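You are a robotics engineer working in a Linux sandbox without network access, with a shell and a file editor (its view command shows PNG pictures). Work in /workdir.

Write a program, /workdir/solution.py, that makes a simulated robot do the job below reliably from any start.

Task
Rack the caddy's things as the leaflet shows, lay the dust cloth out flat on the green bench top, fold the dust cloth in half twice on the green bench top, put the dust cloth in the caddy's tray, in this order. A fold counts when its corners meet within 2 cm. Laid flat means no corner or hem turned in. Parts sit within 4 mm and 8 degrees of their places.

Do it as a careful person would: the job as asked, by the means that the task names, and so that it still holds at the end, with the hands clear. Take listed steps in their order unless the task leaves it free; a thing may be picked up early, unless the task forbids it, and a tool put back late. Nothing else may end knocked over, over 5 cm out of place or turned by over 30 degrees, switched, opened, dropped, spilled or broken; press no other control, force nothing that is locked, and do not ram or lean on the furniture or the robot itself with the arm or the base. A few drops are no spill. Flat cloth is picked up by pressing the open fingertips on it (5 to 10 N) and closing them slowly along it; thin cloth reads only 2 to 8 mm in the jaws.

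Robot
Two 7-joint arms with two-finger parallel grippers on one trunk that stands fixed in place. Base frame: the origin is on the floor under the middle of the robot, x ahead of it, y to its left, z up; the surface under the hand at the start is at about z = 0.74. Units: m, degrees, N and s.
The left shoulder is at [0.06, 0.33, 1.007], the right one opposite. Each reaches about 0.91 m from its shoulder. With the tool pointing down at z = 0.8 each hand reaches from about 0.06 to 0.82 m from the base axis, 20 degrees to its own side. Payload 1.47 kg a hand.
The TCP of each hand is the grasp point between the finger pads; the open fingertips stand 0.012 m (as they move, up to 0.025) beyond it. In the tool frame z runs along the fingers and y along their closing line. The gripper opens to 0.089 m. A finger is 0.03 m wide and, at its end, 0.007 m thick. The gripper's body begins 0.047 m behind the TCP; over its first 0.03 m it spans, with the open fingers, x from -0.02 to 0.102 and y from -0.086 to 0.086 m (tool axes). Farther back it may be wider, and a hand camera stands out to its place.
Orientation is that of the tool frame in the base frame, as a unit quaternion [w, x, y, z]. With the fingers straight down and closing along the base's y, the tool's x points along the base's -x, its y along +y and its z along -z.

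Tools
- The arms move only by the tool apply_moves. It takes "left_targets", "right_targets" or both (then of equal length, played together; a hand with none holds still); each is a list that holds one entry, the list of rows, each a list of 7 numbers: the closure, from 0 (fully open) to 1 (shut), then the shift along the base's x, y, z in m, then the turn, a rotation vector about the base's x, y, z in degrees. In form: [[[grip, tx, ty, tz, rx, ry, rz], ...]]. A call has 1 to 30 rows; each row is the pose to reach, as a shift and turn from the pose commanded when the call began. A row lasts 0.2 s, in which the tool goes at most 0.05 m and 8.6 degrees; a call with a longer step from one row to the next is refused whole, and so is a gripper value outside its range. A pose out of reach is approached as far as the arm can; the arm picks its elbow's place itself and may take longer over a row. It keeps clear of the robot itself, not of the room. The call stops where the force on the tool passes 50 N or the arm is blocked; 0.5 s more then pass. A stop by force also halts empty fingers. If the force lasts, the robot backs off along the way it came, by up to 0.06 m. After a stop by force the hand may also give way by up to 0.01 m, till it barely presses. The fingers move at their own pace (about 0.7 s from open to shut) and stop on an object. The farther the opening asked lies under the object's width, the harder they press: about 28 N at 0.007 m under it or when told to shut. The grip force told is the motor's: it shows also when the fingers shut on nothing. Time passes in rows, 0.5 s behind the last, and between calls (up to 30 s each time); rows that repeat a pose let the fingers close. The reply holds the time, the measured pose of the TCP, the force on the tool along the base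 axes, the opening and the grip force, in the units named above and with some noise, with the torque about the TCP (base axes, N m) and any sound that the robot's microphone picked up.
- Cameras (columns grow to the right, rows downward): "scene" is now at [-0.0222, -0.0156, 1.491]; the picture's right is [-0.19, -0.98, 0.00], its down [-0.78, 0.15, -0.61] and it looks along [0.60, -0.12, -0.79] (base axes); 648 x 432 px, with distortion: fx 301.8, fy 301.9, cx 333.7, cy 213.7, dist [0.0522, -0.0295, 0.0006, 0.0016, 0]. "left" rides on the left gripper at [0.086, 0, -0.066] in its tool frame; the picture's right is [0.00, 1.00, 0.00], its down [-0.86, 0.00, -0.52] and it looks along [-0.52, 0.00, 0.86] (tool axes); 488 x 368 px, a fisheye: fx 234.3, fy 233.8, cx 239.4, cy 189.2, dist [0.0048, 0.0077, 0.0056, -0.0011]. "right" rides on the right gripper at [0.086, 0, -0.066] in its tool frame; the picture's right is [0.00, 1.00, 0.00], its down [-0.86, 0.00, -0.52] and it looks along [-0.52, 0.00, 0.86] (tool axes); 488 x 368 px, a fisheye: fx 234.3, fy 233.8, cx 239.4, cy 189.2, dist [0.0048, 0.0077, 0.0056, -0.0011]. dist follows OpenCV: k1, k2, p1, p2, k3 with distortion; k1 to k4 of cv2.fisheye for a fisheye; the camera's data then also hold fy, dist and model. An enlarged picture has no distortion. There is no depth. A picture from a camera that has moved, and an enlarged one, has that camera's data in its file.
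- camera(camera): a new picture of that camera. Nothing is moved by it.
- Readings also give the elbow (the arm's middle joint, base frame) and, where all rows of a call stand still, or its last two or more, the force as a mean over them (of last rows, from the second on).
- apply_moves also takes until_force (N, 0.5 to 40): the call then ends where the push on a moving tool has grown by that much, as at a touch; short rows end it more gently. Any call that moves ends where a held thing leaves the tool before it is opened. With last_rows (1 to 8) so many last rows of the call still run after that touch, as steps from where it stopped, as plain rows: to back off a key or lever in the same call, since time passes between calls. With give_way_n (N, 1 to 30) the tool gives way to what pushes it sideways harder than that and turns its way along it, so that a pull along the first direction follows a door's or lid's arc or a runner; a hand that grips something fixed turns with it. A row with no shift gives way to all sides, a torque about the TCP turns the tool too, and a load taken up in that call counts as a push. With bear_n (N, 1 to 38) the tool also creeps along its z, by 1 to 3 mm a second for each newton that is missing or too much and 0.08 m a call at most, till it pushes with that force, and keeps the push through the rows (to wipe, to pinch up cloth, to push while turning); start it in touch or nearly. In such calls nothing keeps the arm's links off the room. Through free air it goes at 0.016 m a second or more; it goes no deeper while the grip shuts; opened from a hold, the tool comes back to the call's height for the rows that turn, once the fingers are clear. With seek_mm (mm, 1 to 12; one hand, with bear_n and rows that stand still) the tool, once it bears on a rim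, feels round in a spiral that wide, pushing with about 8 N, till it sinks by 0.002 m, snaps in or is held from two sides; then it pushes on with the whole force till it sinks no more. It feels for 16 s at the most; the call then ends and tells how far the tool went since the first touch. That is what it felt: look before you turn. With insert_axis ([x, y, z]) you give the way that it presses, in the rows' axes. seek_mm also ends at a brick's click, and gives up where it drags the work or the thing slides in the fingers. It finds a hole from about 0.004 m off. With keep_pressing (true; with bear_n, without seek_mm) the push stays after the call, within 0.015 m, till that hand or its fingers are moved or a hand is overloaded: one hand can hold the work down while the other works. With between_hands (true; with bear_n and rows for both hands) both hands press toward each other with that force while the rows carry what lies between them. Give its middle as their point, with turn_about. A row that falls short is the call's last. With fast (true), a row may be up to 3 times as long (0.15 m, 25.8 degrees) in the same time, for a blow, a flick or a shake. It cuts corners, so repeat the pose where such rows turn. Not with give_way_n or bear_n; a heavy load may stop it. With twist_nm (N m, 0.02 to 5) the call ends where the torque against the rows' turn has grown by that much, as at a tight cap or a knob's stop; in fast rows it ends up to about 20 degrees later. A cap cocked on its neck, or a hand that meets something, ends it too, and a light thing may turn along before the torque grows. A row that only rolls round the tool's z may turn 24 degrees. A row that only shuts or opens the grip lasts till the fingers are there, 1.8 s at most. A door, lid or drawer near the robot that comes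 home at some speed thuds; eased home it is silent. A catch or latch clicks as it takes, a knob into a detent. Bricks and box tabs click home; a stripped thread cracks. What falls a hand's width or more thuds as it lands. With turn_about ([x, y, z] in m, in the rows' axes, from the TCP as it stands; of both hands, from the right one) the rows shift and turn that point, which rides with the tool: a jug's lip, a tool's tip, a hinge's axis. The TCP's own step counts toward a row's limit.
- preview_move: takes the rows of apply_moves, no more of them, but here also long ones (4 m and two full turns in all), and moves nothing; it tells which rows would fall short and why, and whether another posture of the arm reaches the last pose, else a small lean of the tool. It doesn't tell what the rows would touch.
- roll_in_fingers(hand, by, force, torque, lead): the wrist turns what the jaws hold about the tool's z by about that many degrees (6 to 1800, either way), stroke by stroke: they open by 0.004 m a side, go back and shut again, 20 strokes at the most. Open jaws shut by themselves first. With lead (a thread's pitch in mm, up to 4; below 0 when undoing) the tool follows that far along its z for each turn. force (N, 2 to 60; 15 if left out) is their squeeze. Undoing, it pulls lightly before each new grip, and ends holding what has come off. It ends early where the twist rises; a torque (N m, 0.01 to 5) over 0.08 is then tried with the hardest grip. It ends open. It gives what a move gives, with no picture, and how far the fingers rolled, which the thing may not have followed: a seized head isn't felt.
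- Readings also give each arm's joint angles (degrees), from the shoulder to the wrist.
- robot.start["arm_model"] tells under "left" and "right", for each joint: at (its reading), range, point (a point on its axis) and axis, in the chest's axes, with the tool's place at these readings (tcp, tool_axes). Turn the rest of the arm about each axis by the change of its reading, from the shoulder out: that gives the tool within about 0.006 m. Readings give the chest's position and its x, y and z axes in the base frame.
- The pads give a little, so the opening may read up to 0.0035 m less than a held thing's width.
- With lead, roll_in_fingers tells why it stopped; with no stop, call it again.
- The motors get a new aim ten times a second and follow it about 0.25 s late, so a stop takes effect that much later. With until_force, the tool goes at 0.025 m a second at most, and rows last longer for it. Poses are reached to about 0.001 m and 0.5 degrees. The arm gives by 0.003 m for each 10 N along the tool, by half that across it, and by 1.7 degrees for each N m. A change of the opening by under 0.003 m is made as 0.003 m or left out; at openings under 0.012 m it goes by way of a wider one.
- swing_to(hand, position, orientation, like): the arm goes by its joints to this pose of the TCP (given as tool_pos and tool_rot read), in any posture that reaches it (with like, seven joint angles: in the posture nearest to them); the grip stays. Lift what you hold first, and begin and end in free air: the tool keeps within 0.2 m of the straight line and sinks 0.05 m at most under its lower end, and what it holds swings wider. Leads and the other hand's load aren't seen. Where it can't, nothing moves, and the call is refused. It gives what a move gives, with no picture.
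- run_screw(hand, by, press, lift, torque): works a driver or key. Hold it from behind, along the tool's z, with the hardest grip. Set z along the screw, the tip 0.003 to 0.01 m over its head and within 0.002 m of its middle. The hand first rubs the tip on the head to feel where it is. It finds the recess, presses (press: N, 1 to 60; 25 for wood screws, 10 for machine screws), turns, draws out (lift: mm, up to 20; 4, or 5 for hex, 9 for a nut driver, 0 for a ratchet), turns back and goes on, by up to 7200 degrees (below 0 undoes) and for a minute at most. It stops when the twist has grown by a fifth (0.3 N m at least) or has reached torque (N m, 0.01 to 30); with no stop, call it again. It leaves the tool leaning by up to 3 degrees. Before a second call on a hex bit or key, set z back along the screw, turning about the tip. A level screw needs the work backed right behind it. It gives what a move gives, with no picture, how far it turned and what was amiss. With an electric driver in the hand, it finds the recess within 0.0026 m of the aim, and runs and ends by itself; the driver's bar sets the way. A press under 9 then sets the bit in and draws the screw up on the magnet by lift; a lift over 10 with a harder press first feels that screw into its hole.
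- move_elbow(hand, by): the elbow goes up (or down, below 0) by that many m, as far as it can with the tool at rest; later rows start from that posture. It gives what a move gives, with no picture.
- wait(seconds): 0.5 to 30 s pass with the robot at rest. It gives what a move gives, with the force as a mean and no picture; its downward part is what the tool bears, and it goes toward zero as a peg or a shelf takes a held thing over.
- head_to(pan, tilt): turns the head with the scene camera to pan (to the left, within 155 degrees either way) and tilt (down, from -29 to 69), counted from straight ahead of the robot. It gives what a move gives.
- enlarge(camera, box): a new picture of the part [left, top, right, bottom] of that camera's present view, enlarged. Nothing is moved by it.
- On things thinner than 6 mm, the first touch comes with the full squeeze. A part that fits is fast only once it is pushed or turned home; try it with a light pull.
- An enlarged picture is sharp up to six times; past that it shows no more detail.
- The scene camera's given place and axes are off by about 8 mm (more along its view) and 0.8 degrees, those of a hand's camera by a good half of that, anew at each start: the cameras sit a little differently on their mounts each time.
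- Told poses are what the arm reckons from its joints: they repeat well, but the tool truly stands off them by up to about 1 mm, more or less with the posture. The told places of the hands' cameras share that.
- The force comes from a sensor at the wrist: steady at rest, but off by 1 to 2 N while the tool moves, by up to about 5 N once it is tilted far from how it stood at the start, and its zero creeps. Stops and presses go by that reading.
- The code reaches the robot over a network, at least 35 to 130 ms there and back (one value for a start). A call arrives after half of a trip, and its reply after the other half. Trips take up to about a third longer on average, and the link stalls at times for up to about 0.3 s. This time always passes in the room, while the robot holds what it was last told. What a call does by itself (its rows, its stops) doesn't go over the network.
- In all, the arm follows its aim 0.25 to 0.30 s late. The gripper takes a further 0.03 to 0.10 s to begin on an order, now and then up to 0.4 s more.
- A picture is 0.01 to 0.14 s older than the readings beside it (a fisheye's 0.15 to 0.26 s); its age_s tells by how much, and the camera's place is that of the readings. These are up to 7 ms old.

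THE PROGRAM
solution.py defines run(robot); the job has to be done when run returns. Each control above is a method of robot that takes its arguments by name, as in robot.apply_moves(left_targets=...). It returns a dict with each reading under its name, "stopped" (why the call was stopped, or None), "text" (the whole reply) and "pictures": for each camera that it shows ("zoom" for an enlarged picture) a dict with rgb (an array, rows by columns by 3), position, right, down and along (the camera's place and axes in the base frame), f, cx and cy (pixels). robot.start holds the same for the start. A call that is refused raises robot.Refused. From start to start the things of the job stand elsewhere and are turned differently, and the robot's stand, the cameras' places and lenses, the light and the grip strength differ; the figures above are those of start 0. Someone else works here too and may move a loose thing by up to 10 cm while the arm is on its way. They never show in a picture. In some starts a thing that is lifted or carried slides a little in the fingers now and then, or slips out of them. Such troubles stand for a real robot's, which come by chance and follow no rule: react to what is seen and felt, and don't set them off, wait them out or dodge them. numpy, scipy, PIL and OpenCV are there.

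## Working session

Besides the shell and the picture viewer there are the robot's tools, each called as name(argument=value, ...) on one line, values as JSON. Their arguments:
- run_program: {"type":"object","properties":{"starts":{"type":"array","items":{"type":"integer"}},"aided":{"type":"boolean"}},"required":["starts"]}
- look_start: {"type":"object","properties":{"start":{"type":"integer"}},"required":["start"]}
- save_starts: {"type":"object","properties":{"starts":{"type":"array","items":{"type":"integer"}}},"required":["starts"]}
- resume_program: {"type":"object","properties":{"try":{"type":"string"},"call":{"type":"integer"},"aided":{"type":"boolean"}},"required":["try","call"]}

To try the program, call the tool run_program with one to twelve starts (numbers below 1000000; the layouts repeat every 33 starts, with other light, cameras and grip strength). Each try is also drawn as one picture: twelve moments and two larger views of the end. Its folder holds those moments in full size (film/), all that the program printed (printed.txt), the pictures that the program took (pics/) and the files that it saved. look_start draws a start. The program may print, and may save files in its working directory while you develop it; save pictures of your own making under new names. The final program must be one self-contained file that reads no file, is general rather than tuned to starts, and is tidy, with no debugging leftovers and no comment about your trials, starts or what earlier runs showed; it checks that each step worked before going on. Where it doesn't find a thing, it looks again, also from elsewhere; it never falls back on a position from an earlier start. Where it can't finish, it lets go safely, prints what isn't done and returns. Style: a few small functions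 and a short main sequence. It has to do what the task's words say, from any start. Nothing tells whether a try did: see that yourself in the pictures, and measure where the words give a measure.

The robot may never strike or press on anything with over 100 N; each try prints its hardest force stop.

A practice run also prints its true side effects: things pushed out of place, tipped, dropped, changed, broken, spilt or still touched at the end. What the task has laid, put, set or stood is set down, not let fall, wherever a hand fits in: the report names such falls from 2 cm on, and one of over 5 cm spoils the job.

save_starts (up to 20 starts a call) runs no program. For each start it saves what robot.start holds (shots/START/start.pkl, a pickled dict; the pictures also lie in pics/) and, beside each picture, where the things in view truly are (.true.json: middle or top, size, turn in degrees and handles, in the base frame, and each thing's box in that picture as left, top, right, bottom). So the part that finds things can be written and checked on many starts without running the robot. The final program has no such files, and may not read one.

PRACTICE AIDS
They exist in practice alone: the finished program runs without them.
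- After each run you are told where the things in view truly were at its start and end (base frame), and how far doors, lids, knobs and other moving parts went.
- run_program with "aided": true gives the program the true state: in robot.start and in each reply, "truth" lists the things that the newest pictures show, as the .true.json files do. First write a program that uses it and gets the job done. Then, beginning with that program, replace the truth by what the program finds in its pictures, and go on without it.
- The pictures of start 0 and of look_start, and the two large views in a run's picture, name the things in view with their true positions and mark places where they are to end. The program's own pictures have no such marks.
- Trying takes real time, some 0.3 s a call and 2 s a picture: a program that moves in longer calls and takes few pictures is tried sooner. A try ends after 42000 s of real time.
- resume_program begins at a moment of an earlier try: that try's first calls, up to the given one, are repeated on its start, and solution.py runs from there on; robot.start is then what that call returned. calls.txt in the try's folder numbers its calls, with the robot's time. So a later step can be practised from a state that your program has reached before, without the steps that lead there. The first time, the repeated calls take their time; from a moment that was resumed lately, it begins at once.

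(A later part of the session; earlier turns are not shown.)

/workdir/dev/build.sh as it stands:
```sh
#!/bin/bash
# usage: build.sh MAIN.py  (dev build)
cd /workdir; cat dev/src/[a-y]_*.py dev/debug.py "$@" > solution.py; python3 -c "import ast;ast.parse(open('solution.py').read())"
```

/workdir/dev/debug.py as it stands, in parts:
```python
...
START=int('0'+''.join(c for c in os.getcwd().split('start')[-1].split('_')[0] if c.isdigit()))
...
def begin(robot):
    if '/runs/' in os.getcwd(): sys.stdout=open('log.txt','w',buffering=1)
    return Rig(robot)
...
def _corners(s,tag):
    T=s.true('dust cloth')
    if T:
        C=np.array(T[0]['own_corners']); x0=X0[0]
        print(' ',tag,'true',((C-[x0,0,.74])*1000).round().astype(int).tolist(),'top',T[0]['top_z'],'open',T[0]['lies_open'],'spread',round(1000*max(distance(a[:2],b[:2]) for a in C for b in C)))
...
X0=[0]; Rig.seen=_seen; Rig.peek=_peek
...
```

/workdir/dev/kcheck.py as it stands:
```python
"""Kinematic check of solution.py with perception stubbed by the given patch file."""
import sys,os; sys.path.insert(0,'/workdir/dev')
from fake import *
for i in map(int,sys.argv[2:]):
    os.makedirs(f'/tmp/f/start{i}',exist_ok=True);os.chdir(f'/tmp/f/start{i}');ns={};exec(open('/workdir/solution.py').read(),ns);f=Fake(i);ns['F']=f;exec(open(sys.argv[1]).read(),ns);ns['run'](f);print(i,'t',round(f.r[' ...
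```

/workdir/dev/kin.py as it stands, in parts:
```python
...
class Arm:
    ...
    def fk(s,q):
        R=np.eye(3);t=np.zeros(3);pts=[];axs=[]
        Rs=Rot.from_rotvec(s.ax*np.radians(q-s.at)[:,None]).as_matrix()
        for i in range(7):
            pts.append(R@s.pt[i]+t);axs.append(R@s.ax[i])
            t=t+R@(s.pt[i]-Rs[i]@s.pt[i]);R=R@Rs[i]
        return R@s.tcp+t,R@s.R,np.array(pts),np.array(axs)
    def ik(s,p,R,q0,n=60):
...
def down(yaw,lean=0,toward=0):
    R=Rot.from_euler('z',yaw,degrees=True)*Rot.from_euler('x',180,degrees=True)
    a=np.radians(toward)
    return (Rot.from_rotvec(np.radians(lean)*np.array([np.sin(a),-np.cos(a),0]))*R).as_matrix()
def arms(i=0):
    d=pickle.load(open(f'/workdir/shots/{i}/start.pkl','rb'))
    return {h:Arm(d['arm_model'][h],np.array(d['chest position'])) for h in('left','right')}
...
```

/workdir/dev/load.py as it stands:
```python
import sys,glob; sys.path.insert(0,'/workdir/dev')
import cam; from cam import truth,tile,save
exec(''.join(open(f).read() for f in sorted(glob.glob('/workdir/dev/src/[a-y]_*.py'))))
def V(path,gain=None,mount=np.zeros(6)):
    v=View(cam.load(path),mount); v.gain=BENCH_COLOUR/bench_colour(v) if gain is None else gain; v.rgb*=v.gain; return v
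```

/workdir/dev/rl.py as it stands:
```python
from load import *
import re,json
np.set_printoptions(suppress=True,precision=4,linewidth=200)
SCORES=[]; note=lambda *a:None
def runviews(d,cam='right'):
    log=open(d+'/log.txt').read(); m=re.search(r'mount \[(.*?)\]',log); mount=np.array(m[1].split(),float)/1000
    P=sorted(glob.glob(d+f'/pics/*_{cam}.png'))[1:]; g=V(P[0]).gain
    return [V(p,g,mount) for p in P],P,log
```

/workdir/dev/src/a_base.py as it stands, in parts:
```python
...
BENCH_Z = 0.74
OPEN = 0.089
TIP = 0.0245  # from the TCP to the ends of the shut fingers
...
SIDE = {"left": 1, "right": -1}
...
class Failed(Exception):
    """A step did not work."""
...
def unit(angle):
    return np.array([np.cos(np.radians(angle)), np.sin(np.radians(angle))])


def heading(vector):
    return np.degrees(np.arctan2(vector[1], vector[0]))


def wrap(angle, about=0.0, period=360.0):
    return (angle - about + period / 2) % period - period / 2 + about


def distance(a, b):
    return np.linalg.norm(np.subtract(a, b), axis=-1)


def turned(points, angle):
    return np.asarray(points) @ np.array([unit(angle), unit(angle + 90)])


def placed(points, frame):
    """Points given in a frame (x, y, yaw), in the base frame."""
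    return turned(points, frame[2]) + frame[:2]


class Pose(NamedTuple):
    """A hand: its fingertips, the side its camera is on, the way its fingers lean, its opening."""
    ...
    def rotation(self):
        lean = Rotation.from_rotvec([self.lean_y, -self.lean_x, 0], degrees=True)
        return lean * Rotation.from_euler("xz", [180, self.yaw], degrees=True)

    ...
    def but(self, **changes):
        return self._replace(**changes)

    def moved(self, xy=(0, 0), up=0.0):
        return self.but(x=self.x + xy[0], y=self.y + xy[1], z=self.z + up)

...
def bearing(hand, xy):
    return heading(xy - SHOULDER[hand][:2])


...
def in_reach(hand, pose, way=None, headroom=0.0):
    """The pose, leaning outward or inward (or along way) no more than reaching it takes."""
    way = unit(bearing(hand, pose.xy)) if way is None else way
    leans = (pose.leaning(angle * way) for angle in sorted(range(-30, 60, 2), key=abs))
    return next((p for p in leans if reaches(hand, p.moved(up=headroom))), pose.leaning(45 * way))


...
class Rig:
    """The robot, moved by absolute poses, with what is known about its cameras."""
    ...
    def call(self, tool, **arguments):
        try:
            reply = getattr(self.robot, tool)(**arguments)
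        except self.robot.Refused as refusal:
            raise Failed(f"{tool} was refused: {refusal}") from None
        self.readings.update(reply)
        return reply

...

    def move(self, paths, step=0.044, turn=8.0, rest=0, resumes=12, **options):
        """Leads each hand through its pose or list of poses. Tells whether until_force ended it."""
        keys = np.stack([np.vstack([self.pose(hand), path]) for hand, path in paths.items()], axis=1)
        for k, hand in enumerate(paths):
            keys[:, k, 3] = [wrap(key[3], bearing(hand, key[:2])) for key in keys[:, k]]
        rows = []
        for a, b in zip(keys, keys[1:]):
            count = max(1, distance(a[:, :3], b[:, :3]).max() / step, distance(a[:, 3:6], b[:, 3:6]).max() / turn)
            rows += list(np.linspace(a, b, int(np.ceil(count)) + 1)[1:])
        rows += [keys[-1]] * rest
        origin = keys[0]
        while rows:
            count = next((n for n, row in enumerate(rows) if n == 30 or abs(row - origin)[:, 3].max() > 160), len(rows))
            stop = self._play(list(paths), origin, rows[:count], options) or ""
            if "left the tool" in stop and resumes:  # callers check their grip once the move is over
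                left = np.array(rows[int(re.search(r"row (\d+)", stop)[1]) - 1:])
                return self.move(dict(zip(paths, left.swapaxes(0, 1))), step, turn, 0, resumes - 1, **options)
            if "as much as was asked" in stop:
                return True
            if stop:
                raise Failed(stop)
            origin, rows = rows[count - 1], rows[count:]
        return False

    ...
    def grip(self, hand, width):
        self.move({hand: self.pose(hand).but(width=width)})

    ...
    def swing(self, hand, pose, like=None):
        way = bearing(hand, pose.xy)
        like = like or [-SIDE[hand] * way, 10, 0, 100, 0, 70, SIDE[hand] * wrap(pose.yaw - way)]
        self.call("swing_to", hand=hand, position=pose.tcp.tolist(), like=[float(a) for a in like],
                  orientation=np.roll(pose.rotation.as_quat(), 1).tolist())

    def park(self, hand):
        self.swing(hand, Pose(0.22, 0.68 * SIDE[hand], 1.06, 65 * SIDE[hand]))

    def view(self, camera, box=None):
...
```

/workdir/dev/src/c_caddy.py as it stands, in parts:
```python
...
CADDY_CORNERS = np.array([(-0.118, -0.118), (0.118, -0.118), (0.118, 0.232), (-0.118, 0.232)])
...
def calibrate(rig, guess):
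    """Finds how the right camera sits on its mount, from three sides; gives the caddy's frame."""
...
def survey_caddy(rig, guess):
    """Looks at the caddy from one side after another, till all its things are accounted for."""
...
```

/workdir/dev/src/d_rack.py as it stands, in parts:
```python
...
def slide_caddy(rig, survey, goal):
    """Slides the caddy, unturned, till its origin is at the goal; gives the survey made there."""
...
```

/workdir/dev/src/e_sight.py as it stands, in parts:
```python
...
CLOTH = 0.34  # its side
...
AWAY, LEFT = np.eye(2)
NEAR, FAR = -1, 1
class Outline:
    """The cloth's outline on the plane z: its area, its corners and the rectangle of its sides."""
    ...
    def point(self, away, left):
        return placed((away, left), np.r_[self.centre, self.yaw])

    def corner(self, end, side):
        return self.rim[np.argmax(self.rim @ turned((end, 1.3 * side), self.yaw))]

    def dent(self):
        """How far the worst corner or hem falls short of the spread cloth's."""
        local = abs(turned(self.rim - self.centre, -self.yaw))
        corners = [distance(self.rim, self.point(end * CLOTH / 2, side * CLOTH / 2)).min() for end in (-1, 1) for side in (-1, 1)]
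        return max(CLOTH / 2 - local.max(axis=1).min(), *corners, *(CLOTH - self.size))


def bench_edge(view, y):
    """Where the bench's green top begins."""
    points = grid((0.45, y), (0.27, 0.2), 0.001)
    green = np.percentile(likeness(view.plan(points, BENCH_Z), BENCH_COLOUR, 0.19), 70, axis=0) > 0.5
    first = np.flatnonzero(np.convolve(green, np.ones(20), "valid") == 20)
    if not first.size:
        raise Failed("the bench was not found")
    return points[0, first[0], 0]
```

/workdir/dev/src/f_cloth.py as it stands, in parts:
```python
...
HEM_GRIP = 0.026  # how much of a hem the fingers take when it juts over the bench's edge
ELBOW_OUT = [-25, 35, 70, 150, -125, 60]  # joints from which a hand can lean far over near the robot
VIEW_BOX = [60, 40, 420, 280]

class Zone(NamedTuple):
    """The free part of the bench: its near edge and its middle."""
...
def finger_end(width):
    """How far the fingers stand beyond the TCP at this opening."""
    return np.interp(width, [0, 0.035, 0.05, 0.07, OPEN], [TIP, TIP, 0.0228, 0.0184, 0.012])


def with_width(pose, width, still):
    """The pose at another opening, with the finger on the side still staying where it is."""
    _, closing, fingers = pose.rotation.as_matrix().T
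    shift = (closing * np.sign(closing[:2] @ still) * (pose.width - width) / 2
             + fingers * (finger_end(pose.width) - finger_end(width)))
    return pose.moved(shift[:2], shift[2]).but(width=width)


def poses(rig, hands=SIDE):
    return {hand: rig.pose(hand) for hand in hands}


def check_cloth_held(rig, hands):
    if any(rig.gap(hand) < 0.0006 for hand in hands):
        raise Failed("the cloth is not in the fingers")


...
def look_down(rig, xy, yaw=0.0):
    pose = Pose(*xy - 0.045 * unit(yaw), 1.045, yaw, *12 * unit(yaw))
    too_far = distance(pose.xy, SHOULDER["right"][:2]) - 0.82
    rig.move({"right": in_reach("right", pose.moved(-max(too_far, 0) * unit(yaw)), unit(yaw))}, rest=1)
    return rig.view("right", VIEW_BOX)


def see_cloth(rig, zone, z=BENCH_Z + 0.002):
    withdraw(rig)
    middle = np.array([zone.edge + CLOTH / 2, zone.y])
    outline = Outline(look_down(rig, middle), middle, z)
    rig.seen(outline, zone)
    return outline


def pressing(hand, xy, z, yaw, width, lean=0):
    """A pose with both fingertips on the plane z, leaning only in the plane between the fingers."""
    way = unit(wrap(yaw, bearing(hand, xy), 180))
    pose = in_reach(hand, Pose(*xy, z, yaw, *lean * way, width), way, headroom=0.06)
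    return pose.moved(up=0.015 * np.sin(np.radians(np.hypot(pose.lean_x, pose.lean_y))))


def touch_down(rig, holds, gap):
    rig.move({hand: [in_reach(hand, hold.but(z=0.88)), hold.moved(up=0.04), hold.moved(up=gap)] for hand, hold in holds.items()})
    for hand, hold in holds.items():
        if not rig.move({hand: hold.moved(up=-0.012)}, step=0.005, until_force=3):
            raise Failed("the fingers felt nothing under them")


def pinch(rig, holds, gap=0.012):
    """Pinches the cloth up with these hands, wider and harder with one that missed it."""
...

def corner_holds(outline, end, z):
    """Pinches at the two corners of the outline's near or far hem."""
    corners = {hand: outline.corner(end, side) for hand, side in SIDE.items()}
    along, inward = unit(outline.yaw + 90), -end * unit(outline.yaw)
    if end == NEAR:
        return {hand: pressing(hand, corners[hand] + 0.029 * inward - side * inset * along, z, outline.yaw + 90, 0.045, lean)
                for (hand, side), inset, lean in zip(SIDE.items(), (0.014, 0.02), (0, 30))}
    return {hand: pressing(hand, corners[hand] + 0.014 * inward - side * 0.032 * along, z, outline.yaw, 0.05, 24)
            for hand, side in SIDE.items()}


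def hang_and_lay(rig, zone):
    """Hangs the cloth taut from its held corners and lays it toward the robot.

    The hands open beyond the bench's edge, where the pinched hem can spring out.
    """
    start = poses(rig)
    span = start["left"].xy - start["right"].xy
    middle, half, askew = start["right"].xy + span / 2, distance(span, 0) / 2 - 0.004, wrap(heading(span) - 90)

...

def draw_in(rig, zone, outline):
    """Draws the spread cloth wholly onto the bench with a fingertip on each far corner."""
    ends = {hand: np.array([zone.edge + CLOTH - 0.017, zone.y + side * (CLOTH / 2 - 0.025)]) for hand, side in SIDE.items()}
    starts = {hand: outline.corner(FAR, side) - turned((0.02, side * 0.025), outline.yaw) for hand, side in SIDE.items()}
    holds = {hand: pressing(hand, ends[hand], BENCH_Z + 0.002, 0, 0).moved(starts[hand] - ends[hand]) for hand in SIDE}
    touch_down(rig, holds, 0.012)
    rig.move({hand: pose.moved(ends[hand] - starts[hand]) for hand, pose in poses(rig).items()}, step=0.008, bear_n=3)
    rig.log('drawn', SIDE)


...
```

```bash
cd /workdir; cat > dev/t3.py <<'E'
from rl import *
import kin
A=kin.arms(); a=A['left']; rng=np.random.default_rng(0)
def sols(p,n=60):
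    S=[]
    for _ in range(n):
        q,e=a.ik(p.tcp,p.rotation.as_matrix(),rng.uniform(a.rng[:,0]*.8,a.rng[:,1]*.8))
        if e<1e-3:
            pts=a.fk(q)[2]
            if pts[3][2]>.85 and pts[3][0]>-.1: S.append(np.r_[q,pts[3]*100])
    return np.array(S)
for x0,zy in((.4,-.06),(.35,0),(.5,-.06)):
  print('x0',x0)
  for y,z,yaw in((-.145,.742,90),(0,.86,180),(.145,.755,270)):
    S=sols(Pose(x0,zy+y,z,yaw,50,0,0)); S=S[(S[:,1]>0)|(abs(S[:,0])<90)]; S=S[np.argsort(S[:,9])]
    print(' y',y,'yaw',yaw)
    for s in S[::max(1,len(S)//6)]: print('    ',s.round().astype(int))
E
dev/py t3.py
```

```text
x0 0.4
 y -0.145 yaw 90
     [ -46 -114   91  100   81   53  134   -9   10   89]
     [  17   98   86  104 -144  112 -157   32   20   96]
     [  18   87   79  103 -132  105 -150   32   19  101]
     [127  81 -66 104  37  26 153  -8   7 103]
     [ 79  73   2  55 117 -60  27  12   4 104]
     [ -80  -50  144  103  -49   30 -150    5    8  116]
 y 0 yaw 180
     [ -62 -114   62  116  -87  -75   10   -3    6   91]
     [ 124   55  -71  106 -173  -30   68   -4    9  116]
     [-58 -51 116 106 173 -30  81  -3  10 117]
     [ -36  -51  100  141   11   12 -113  -10   15  118]
     [ 74  31   4 115 106 -53 136  11  14 123]
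     [ 16  12  50 133 -84  53 -52  14  26 129]
     [ 69   8  -5 134 -78  44 -53  10  25 129]
 y 0.145 yaw 270
     [ -46  -62  120  140  148    0 -145   -9   10  112]
     [ -51  -56  114  137 -172   -2  164   -6   10  115]
     [-55 -49 127 161  32 -24 -35  -5  11 117]
     [107  40 -34 156  59 -34 -65   2  11 120]
     [ -26   36   75  156 -120   70   54   25   37  124]
     [ -63  -26  115  149 -115   20   83    3   18  126]
     [  90   13  -39  151 -114   34   73    9   22  128]
     [  47   10    4  152 -114   41   68   13   25  129]
x0 0.35
 y -0.145 yaw 90
     [ -58 -114   73   90  -97  -66  -49   -4    7   90]
     [ 46  78  57  89  67 -93  48  23   9 104]
     [114  71 -49  82 173 -38   7  -2   5 107]
     [-76 -63 151  85 142 -42  30   2   5 110]
     [-88 -58 171  88 119 -50  45   6   5 112]
     [ 127   55  -57  123  -22   17 -162   -6   10  115]
     [ -68  -43  137  119  -54   27 -140    1   11  120]
 y 0 yaw 180
     [ -48 -114   66  134  -91  -73    4   -9    9   91]
     [ -48 -114   66  134  -91  -73    4   -9    9   91]
     [ 20  51  70 134  80 -93 149  27  20 118]
     [-41 -47 108 124 170 -27  88  -8  15 119]
     [ 30  36  57 134  89 -78 151  21  19 123]
     [ 91  22  -8 133 107 -49 146   6  17 126]
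     [-141    5 -152  148  -77   44  -50    6   30  130]
 y 0.145 yaw 270
     [ -57   88   70  175 -155  109   23   26   55  100]
     [ 17  54  46 162  58 -93 -91  30  22 115]
     [ 143   51  -74  153 -157    2  149  -10   15  118]
     [ -46   47   86  171 -127   82   51   25   45  120]
     [  27    0   25  166 -117   43   74    9   29  130]
     [  84    0  -32  166 -117   43   74    9   29  130]
x0 0.5
 y -0.145 yaw 90
     [117 116 -94  90  88  51 128  -1   7  88]
     [ -63 -112   90   90   83   47  129   -2    6   90]
     [  12  108   93   95 -157  105 -173   32   22   92]
     [112  85 -67  93  45  24 143  -1   4 101]
     [  20   73   63   92 -120   82 -152   31   19  107]
     [  45   52   23   90  -92   55 -145   23   13  115]
 y 0 yaw 180
     [ -51 -114   83  123   98   59 -169   -7    9   89]
     [ 15  70  74 102  62 -93 117  32  21 109]
     [102  52 -58  95 173 -27  73   5   8 117]
     [-84 -45 138  98 143 -30  98   7   9 119]
     [ 52  37  17 104  96 -53 127  18  15 121]
     [114  36 -69 128 -45  10 -79   3  14 123]
     [ 23  19  32 123 -90  45 -58  18  25 127]
 y 0.145 yaw 270
     [ -67 -114   88  138  -56  -63   67    0    6   89]
     [  -3   66   59  133   49  -86 -130   34   30  110]
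     [-72 -60 114 150 -12 -28  -8   3   6 114]
     [108  57 -61 126 173   2 169   2   7 115]
     [  17   46   37  137   56  -68 -112   28   23  118]
     [  26   42   28  138   56  -63 -107   26   21  119]
```

```bash
cd /workdir; cp dev/src/f_cloth.py dev/f_cloth_019.py; python3 - <<'E'
import re
p='/workdir/dev/src/a_base.py'; s=open(p).read()
s=s.replace('''    def move(self, paths, step=0.044, turn=8.0, rest=0, resumes=12, **options):
        """Leads each hand through its pose or list of poses. Tells whether until_force ended it."""
        keys = np.stack([np.vstack([self.pose(hand), path]) for hand, path in paths.items()], axis=1)
        for k, hand in enumerate(paths):
            keys[:, k, 3] = [wrap(key[3], bearing(hand, key[:2])) for key in keys[:, k]]
''','''    def move(self, paths, step=0.044, turn=8.0, rest=0, roll=False, resumes=12, **options):
        """Leads each hand through its pose or list of poses. Tells whether until_force ended it.

        A hand never turns its camera toward its own shoulder, unless roll asks for the shortest turns.
        """
        keys = np.stack([np.vstack([self.pose(hand), path]) for hand, path in paths.items()], axis=1)
        for k, hand in enumerate(paths):
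            yaws = [wrap(key[3], bearing(hand, key[:2])) for key in keys[:, k]]
            keys[:, k, 3] = np.unwrap(yaws, period=360) if roll else yaws
''').replace("step, turn, 0, resumes - 1, **options)","step, turn, 0, roll, resumes - 1, **options)")
open(p,'w').write(s)

p='/workdir/dev/src/f_cloth.py'; s=open(p).read()
s=s.replace('''ELBOW_OUT = [-25, 35, 70, 150, -125, 60]  # joints from which a hand can lean far over near the robot
''','''ELBOW_OUT = {"left": [35, 50, 30, 100, -85, 55, -147],  # postures in which a hand can lean far over at the edge
             "right": [-10, 40, 60, 140, -118, 66, 52]}
''')
s=s[:s.index('def corner_holds')]+'''def corner_holds(outline, z):
    """Pinches at the two corners of the outline's near hem."""
    return {hand: pressing(hand, outline.corner(NEAR, side) + turned((0.029, -side * inset), outline.yaw), z, outline.yaw + 92, 0.045, lean)
            for (hand, side), inset, lean in zip(SIDE.items(), (0.01, 0.02), (0, 30))}


'''+s[s.index('def hang_and_lay'):s.index('def draw_in')]+'''def draw_in(rig, outline, places):
    """Draws the spread cloth along with a fingertip on each far corner, till these are at their places."""
    shifts = {hand: places[hand] - outline.corner(FAR, side) for hand, side in SIDE.items()}
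    holds = {hand: pressing(hand, places[hand] - (0.022, side * 0.028), BENCH_Z + 0.002, 0, 0, 6).moved(-shifts[hand])
             for hand, side in SIDE.items()}
    touch_down(rig, holds, 0.012)
    rig.move(poses(rig), rest=2, bear_n=5)
    rig.move({hand: pose.moved(shifts[hand]) for hand, pose in poses(rig).items()}, step=0.008, bear_n=5)
    rig.log('drawn', SIDE)


def spread_cloth(rig, zone, holds):
    """Lays the cloth out flat; gives its outline."""
    places = {hand: np.array([zone.edge + CLOTH + 0.006, zone.y + side * (CLOTH / 2 - 0.002)]) for hand, side in SIDE.items()}
    pinch(rig, holds, gap=0.03)
    for _ in range(2):
        hang_and_lay(rig, zone)
        outline = see_cloth(rig, zone)
        for _ in range(2):
            draw_in(rig, outline, places)
            outline = see_cloth(rig, zone)
            if all(distance(outline.corner(FAR, side), places[hand]) < 0.012 for hand, side in SIDE.items()):
                break
        if outline.dent() < 0.016:
            return outline
        pinch(rig, corner_holds(outline, BENCH_Z + 0.002))
    raise Failed("the cloth would not lie flat")


def fold_once(rig, zone, outline):
    """Lifts the cloth by its middle line and lays it away from the robot, the right corners jutting over the edge."""
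    width = 0.05
    middles = {hand: (outline.corner(NEAR, side) + outline.corner(FAR, side)) / 2 - 0.005 * AWAY for hand, side in SIDE.items()}
    way = heading(middles["left"] - middles["right"])
    pinch(rig, {hand: pressing(hand, middles[hand] - side * 0.025 * unit(way), BENCH_Z + 0.002, way + 90 * (side + 1), width)
                for hand, side in SIDE.items()})
    start, hang = poses(rig), (CLOTH - width) / 2
    half = distance(start["left"].xy, start["right"].xy) / 2
    jut = {"left": -0.01, "right": HEM_GRIP}

    def pair(x, z):
        return {hand: in_reach(hand, Pose(zone.edge + x - jut[hand], zone.y + side * half, BENCH_Z + z, -90 * side - 6, width=0))
                for hand, side in SIDE.items()}

    rig.move({hand: in_reach(hand, pose.but(z=BENCH_Z + hang + 0.025)) for hand, pose in start.items()}, step=0.02)
    rig.move(pair(-0.02, hang + 0.02), step=0.025, rest=1)
    way = [pair(x, z) for x, z in ((-0.015, hang - 0.03), (0.03, hang - 0.045), (hang - 0.045, 0.04), (hang, 0.012))]
    rig.move({hand: [step[hand] for step in way] for hand in SIDE}, step=0.02)
    check_cloth_held(rig, SIDE)


def free_crease(rig, hands):
    """Lets a pinched crease go and strokes it down."""
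    rig.move({hand: pose.but(width=0.024) for hand, pose in poses(rig, hands).items()}, rest=1)
    rig.move({hand: [in_reach(hand, pose.moved(x * AWAY, z)) for x, z in ((0, 0.008), (0.03, 0.012), (0.03, 0.06))]
              for hand, pose in poses(rig, hands).items()}, step=0.012)


def grip_hem(rig, hand, zone, y):
    """Comes up under the hems that jut over the edge and shuts on their faces."""
    hold = Pose(zone.edge - 0.004, y, BENCH_Z + 0.002, 90, 50, 0, 0)
    wide = with_width(hold, 0.085, -AWAY)
    rig.swing(hand, wide.moved((-0.02, 0.03 * SIDE[hand]), 0.1), ELBOW_OUT[hand])
    note('joints', rig.readings[hand + '_joint angles'])
    rig.move({hand: [wide.moved(x * AWAY, z) for x, z in ((-0.03, 0.07), (-0.03, -0.02), (-0.018, -0.042), (-0.002, -0.042))]}, step=0.02)
    arc = ((-0.002, -0.032), (-0.008, -0.022), (-0.011, -0.011), (-0.008, -0.002), (0, 0))
    rig.move({hand: [wide.moved(x * AWAY, z) for x, z in arc]}, step=0.005)
    rig.move({hand: [with_width(hold, width, -AWAY) for width in np.linspace(0.075, 0, 7)]}, rest=2)
    rig.log('hem', [hand]); rig.view(hand); _corners(rig, 'hem')
    check_cloth_held(rig, [hand])


def free_hem(rig, hand, back):
    """Opens the upper finger and draws the lower one out from under the hems."""
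    opened = with_width(rig.pose(hand), 0.03, back)
    rig.move({hand: opened}, rest=1)
    rig.move({hand: [opened.moved(0.015 * back), opened.moved(0.03 * back, 0.02), opened.moved(0.035 * back, 0.06)]}, step=0.01)


def pinch_crease(rig, end, way):
    """Pinches the strip's crease near its right end, the finger on the cloth standing still."""
    hold = pressing("right", end + turned((-0.008, 0.028), way), BENCH_Z + 0.002, way + 90, 0.05)
    if VARIANT == 1:
        hold = pressing("right", end + turned((-0.035, 0.012), way), BENCH_Z + 0.002, way, 0.05)
    touch_down(rig, {"right": hold}, 0.025)
    rig.move(poses(rig, ["right"]), rest=3, bear_n=7)
    pose = rig.pose("right")
    still = unit(way + 90) if VARIANT == 1 else -unit(way)
    rig.move({"right": [with_width(pose, width, still) for width in np.linspace(0.044, 0, 6)]}, rest=2, bear_n=7)
    rig.log('crease', SIDE)


def fold_again(rig, zone, hem, crease):
    """Folds the strip's right end onto its left; hem and crease are its corners, from right to left."""
    along = (hem[1] - hem[0]) / distance(*hem)
    way = heading(along) - 90
    grip_hem(rig, "left", zone, hem[0][1] + 0.027)
    if VARIANT != 2:
        pinch_crease(rig, crease[0], way)
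    near, far = rig.pose("left"), rig.pose("right")

    def mirrored(xy, ends):
        offset = xy - ends[0]
        return ends[1] + offset - 2 * (offset @ along) * along

    goals = {"left": Pose(*mirrored(near.xy, hem) + 0.006 * unit(way), BENCH_Z + 0.016, 270 + 2 * way, *38 * unit(2 * way), 0),
             "right": Pose(*mirrored(far.xy, crease), BENCH_Z + 0.016, far.yaw - 180 * (VARIANT != 1), width=0)}

    def between(start, goal, share, z, turn):
        pose = Pose(*np.add(start, share * np.subtract(goal, start)))
        return pose.but(z=BENCH_Z + z, yaw=start.yaw + turn * (goal.yaw - start.yaw))

    arch = ((0.02, 0.025, 0.08), (0.1, 0.06, 0.3), (0.25, 0.1, 0.45), (0.5, 0.12, 0.5), (0.75, 0.1, 0.58), (0.9, 0.06, 0.75), (0.97, 0.03, 0.95), (1, 0.016, 1))
    for part in (arch[:4], arch[4:]):
        rig.move({"left": [between(near, goals["left"], *key) for key in part],
                  "right": [in_reach("right", between(far.but(lean_x=0, lean_y=0), goals["right"], *key)) for key in part]}, step=0.02, roll=True)
        rig.log('arch', SIDE); note('joints', rig.readings['left_joint angles'], rig.readings['right_joint angles'])
        rig.peek((zone.edge + 0.08, zone.y + 0.05), 0.15)
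    check_cloth_held(rig, ["left"])
    if VARIANT == 1:
        rig.grip("right", 0.03)
        pose = rig.pose("right")
        rig.move({"right": [pose.moved(0.04 * along, 0.006), in_reach("right", pose.moved(0.04 * along, 0.06))]}, step=0.012)
    else:
        free_crease(rig, ["right"])
    free_hem(rig, "left", -unit(way))


def push_to_edge(rig, zone, packet):
    """Pushes the folded cloth by its creases till its hems jut over the edge."""
    depth = packet.corner(FAR, 1)[0] - packet.corner(NEAR, 1)[0]
    start = in_reach("right", Pose(*packet.point(packet.size[0] / 2 + 0.035, 0), BENCH_Z + 0.003, packet.yaw / 2, width=0), AWAY, 0.06)
    start = start.moved(up=0.015 * np.sin(np.radians(start.lean_x)) + finger_end(OPEN) - TIP).but(width=OPEN)
    end = start.moved(-(0.02 + packet.corner(NEAR, 1)[0] - zone.edge + HEM_GRIP + 0.002) * AWAY)
    rig.move({"right": [start.moved(up=0.06), start]})
    rig.move({"right": [end, end.moved(0.01 * AWAY), end.moved(0.01 * AWAY, 0.04)]}, step=0.008)


def lift_packet(rig, zone, packet):
    """Takes the folded cloth by its four hems."""
    grip_hem(rig, "right", zone, packet.corner(NEAR, 1)[1] - INSET)
    hold = rig.pose("right")
    rig.move({"right": [hold.moved(0.01 * AWAY, 0.04), hold.moved(0.06 * AWAY, 0.12).but(lean_x=35), hold.moved(0.12 * AWAY, 0.2).but(lean_x=20)]}, step=0.02)
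    rig.peek((zone.edge + 0.1, hold.y), 0.14, 0.85)
    check_cloth_held(rig, ["right"])


def lay_packet(rig, centre, yaw, floor):
    """Lays the hanging packet round this centre, its creases toward yaw."""
    def pose(x, z, lean):
        return Pose(*placed((x, CLOTH / 4 - INSET), np.r_[centre, yaw]), floor + z, yaw + 90, *lean * unit(yaw), 0)

    rig.move({"right": [in_reach("right", pose(0.09, z, 15)) for z in (0.25, 0.17)]}, step=0.025, rest=1)
    way = ((0.08, 0.15, 15), (0.05, 0.13, 17), (-0.005, 0.085, 20), (-0.04, 0.04, 24), (HEM_GRIP - CLOTH / 4, 0.012, 26))
    rig.move({"right": [in_reach("right", pose(*key)) for key in way]}, step=0.015)
    rig.peek(centre, 0.13)
    opened = with_width(rig.pose("right"), 0.03, unit(yaw))
    rig.move({"right": opened}, rest=1)
    rig.move({"right": [opened.moved(-0.008 * unit(yaw), 0.015), in_reach("right", opened.moved(-0.02 * unit(yaw), 0.06))]}, step=0.01)
'''
open(p,'w').write(s)
p='/workdir/dev/src/e_sight.py'; s=open(p).read()
s=s.replace("return points[0, first[0], 0]","return points[0, first[0], 0] + 0.007")
open(p,'w').write(s)
E
cat > dev/m_cloth.py <<'E'
VARIANT=START//33%3; INSET=(0.05,0.08)[START//99%2]
def run(robot):
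    rig=begin(robot); note('VARIANT',VARIANT,'INSET',INSET)
    try:
        rig.park('left'); rig.call('head_to',pan=0,tilt=50); X0[0]=rig.true('green bench top')[0]['top'][0]-0.32
        survey=survey_caddy(rig,calibrate(rig,find_caddy(rig)))
        scene=rig.view('scene'); heap=Outline(scene,(0.62,0.25),0.76); top=placed(CADDY_CORNERS,survey.frame)[:,1].max()
        y=min(heap.rim[:,1].min()-0.215,np.clip(top+0.2,-0.05,0)); need=top-(y-0.2)
        if need>0.012: survey=slide_caddy(rig,survey,survey.frame[:2]-[0,need])
        edge=bench_edge(look_down(rig,np.array([bench_edge(scene,0)+0.15,y])),y); zone=Zone(edge,y); note('zone',edge,y,'true',X0[0])
        heap=Outline(look_down(rig,heap.centre,bearing('right',heap.centre)),heap.centre,0.75)
        note('heap',heap.corner(NEAR,1)-[X0[0],0],heap.corner(NEAR,-1)-[X0[0],0],heap.yaw); _corners(rig,'heap')
        holds=corner_holds(heap,0.7465)
        for h in('right','left'): rig.swing(h,in_reach(h,holds[h].but(z=0.9)))
        outline=spread_cloth(rig,zone,holds); note('FLAT')
        fold_once(rig,zone,outline)
        if VARIANT==2:
            free_crease(rig,['left']); rig.move({'left':in_reach('left',rig.pose('left').moved((0,0.08),0.08))}); rig.peek((edge+0.1,y),0.2)
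            C=np.array(rig.true('dust cloth')[0]['own_corners']); C=C[np.argsort(C[:,1])]; C[:,0]=np.where(C[:,0]<edge,edge-np.hypot(C[:,0]-edge,C[:,2]-.741),C[:,0])
            hem=[C[:2,:2].mean(0),C[2:,:2].mean(0)]; crease=[h+0.165*unit(heading(hem[1]-hem[0])-90) for h in hem]
        else:
            free_crease(rig,SIDE); strip=see_cloth(rig,zone,0.742)
            hem,crease=([strip.corner(end,side) for side in(-1,1)] for end in(NEAR,FAR))
        note('FOLD1',(np.array([*hem,*crease])-[X0[0],0]).round(3).tolist())
        fold_again(rig,zone,hem,crease); packet=see_cloth(rig,zone,0.746); note('FOLD2')
        push_to_edge(rig,zone,packet); packet=see_cloth(rig,zone,0.746); note('PUSHED')
        lift_packet(rig,zone,packet); lay_packet(rig,np.array([zone.edge+0.17,zone.y]),0,BENCH_Z); see_cloth(rig,zone,0.746); note('CARRIED')
    except Failed as e: print('FAILED',e); rig.log('fail',SIDE); rig.view('scene'); rig.view('right')
E
dev/build.sh dev/m_cloth.py
cat > /tmp/pc.py <<'E'
import types
note=lambda *a:None; Rig.log=lambda *a:None; Rig.view=lambda *a:None; Rig.audit=lambda *a:None; Rig.seen=lambda *a:None; Rig.peek=lambda *a:None; _corners=lambda *a:None
Rig.gap=lambda *a:0.003; Rig.holds=lambda *a:True
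T=[t for t in F.r['truth'] if t['name']=="caddy's tray"][0]; fr=np.r_[T['top'][:2],T['yaw']]
CL=[t for t in F.r['truth'] if t['name']=="dust cloth"][0]; HC=np.array(CL['own_corners'])[:,:2]; x0=[t for t in F.r['truth'] if t['name']=="green bench top"][0]['top'][0]-.32
find_caddy=lambda *a:fr; calibrate=lambda r,f:f; survey_caddy=lambda *a:types.SimpleNamespace(frame=fr); slide_caddy=lambda r,s,g:s; bench_edge=lambda *a:x0
N=[0]; yc=min(HC[:,1].min()-.215,np.clip(placed(CADDY_CORNERS,fr)[:,1].max()+.2,-.05,0))
def init(s,v,c,z):
    k=N[0]; N[0]+=1; s.area=.1
    if k<2: s.centre=HC.mean(0); s.yaw=heading(HC[0]-HC[1]); s.size=np.array([.2,.2]); s.rim=HC; return
    cx,cy,a,b,t=[(.1,0,.32,.34,0),(.176,0,.34,.34,0),(.076,0,.168,.34,-6),(.085,.085,.17,.17,-6),(.055,.085,.17,.17,-6),(.17,0,.17,.17,0)][k-2+(VARIANT==2 and k>=4)]
    s.centre=np.array([x0+cx,yc+cy]); s.yaw=t; s.size=np.array([a,b]); s.rim=s.centre+turned(s.size/2*np.array([(1,1),(1,-1),(-1,-1),(-1,1)]),t)
CL['own_corners']=[[x0-.026,yc-.17,.74]]*2+[[x0+.01,yc+.17,.74]]*2
Outline.__init__=init
_mv=Rig.move
def mv(s,p,*a,**k):
    b=F.bad; F.bad=min(F.bad,0); r=_mv(s,p,*a,**k)
    if F.bad: print('   in',sys._getframe(1).f_code.co_name,sys._getframe(2).f_code.co_name,F.bad)
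    F.bad+=b; return r or 'until_force' in k
Rig.move=mv
E
dev/py kcheck.py /tmp/pc.py 21 43 68 5 13 47 2 2>&1 | cut -c1-170
```

```text
21 t 203 calls 90 bad 0
43 t 200 calls 90 bad 0
68 t 183 calls 82 bad 0
5 t 202 calls 90 bad 0
13 t 203 calls 90 bad 0
47 t 199 calls 90 bad 0
2 t 200 calls 90 bad 0
```

```bash
cd /workdir; python3 - <<'E'
p='/workdir/dev/src/f_cloth.py'; s=open(p).read()
s=s.replace('''    holds = {hand: pressing(hand, places[hand] - (0.022, side * 0.028), BENCH_Z + 0.002, 0, 0, 6).moved(-shifts[hand])
             for hand, side in SIDE.items()}
    touch_down(rig, holds, 0.012)
''','''    ends = {hand: Pose(*places[hand] - (0.024, side * 0.028), BENCH_Z + 0.004, -90 * side, 10, 0, 0) for hand, side in SIDE.items()}
    touch_down(rig, {hand: in_reach(hand, end, AWAY, 0.06).moved(-shifts[hand]) for hand, end in ends.items()}, 0.012)
''')
open(p,'w').write(s)
E
dev/build.sh dev/m_cloth.py; dev/py kcheck.py /tmp/pc.py 21 13 2 17 12 15 2>&1 | cut -c1-170; for s in 21 104 6 127 112 43 52 138 68 80 185 172; do echo -n "$s:L$((s%33))V$((s/33%3))I$((s/99%2)) "; done
```

```text
21 t 203 calls 90 bad 0
13 t 203 calls 90 bad 0
2 t 200 calls 90 bad 0
17 t 206 calls 90 bad 0
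12 t 200 calls 90 bad 0
15 t 202 calls 90 bad 0
21:L21V0I0 104:L5V0I1 6:L6V0I0 127:L28V0I1 112:L13V0I1 43:L10V1I0 52:L19V1I0 138:L6V1I1 68:L2V2I0 80:L14V2I0 185:L20V2I1 172:L7V2I1 
```

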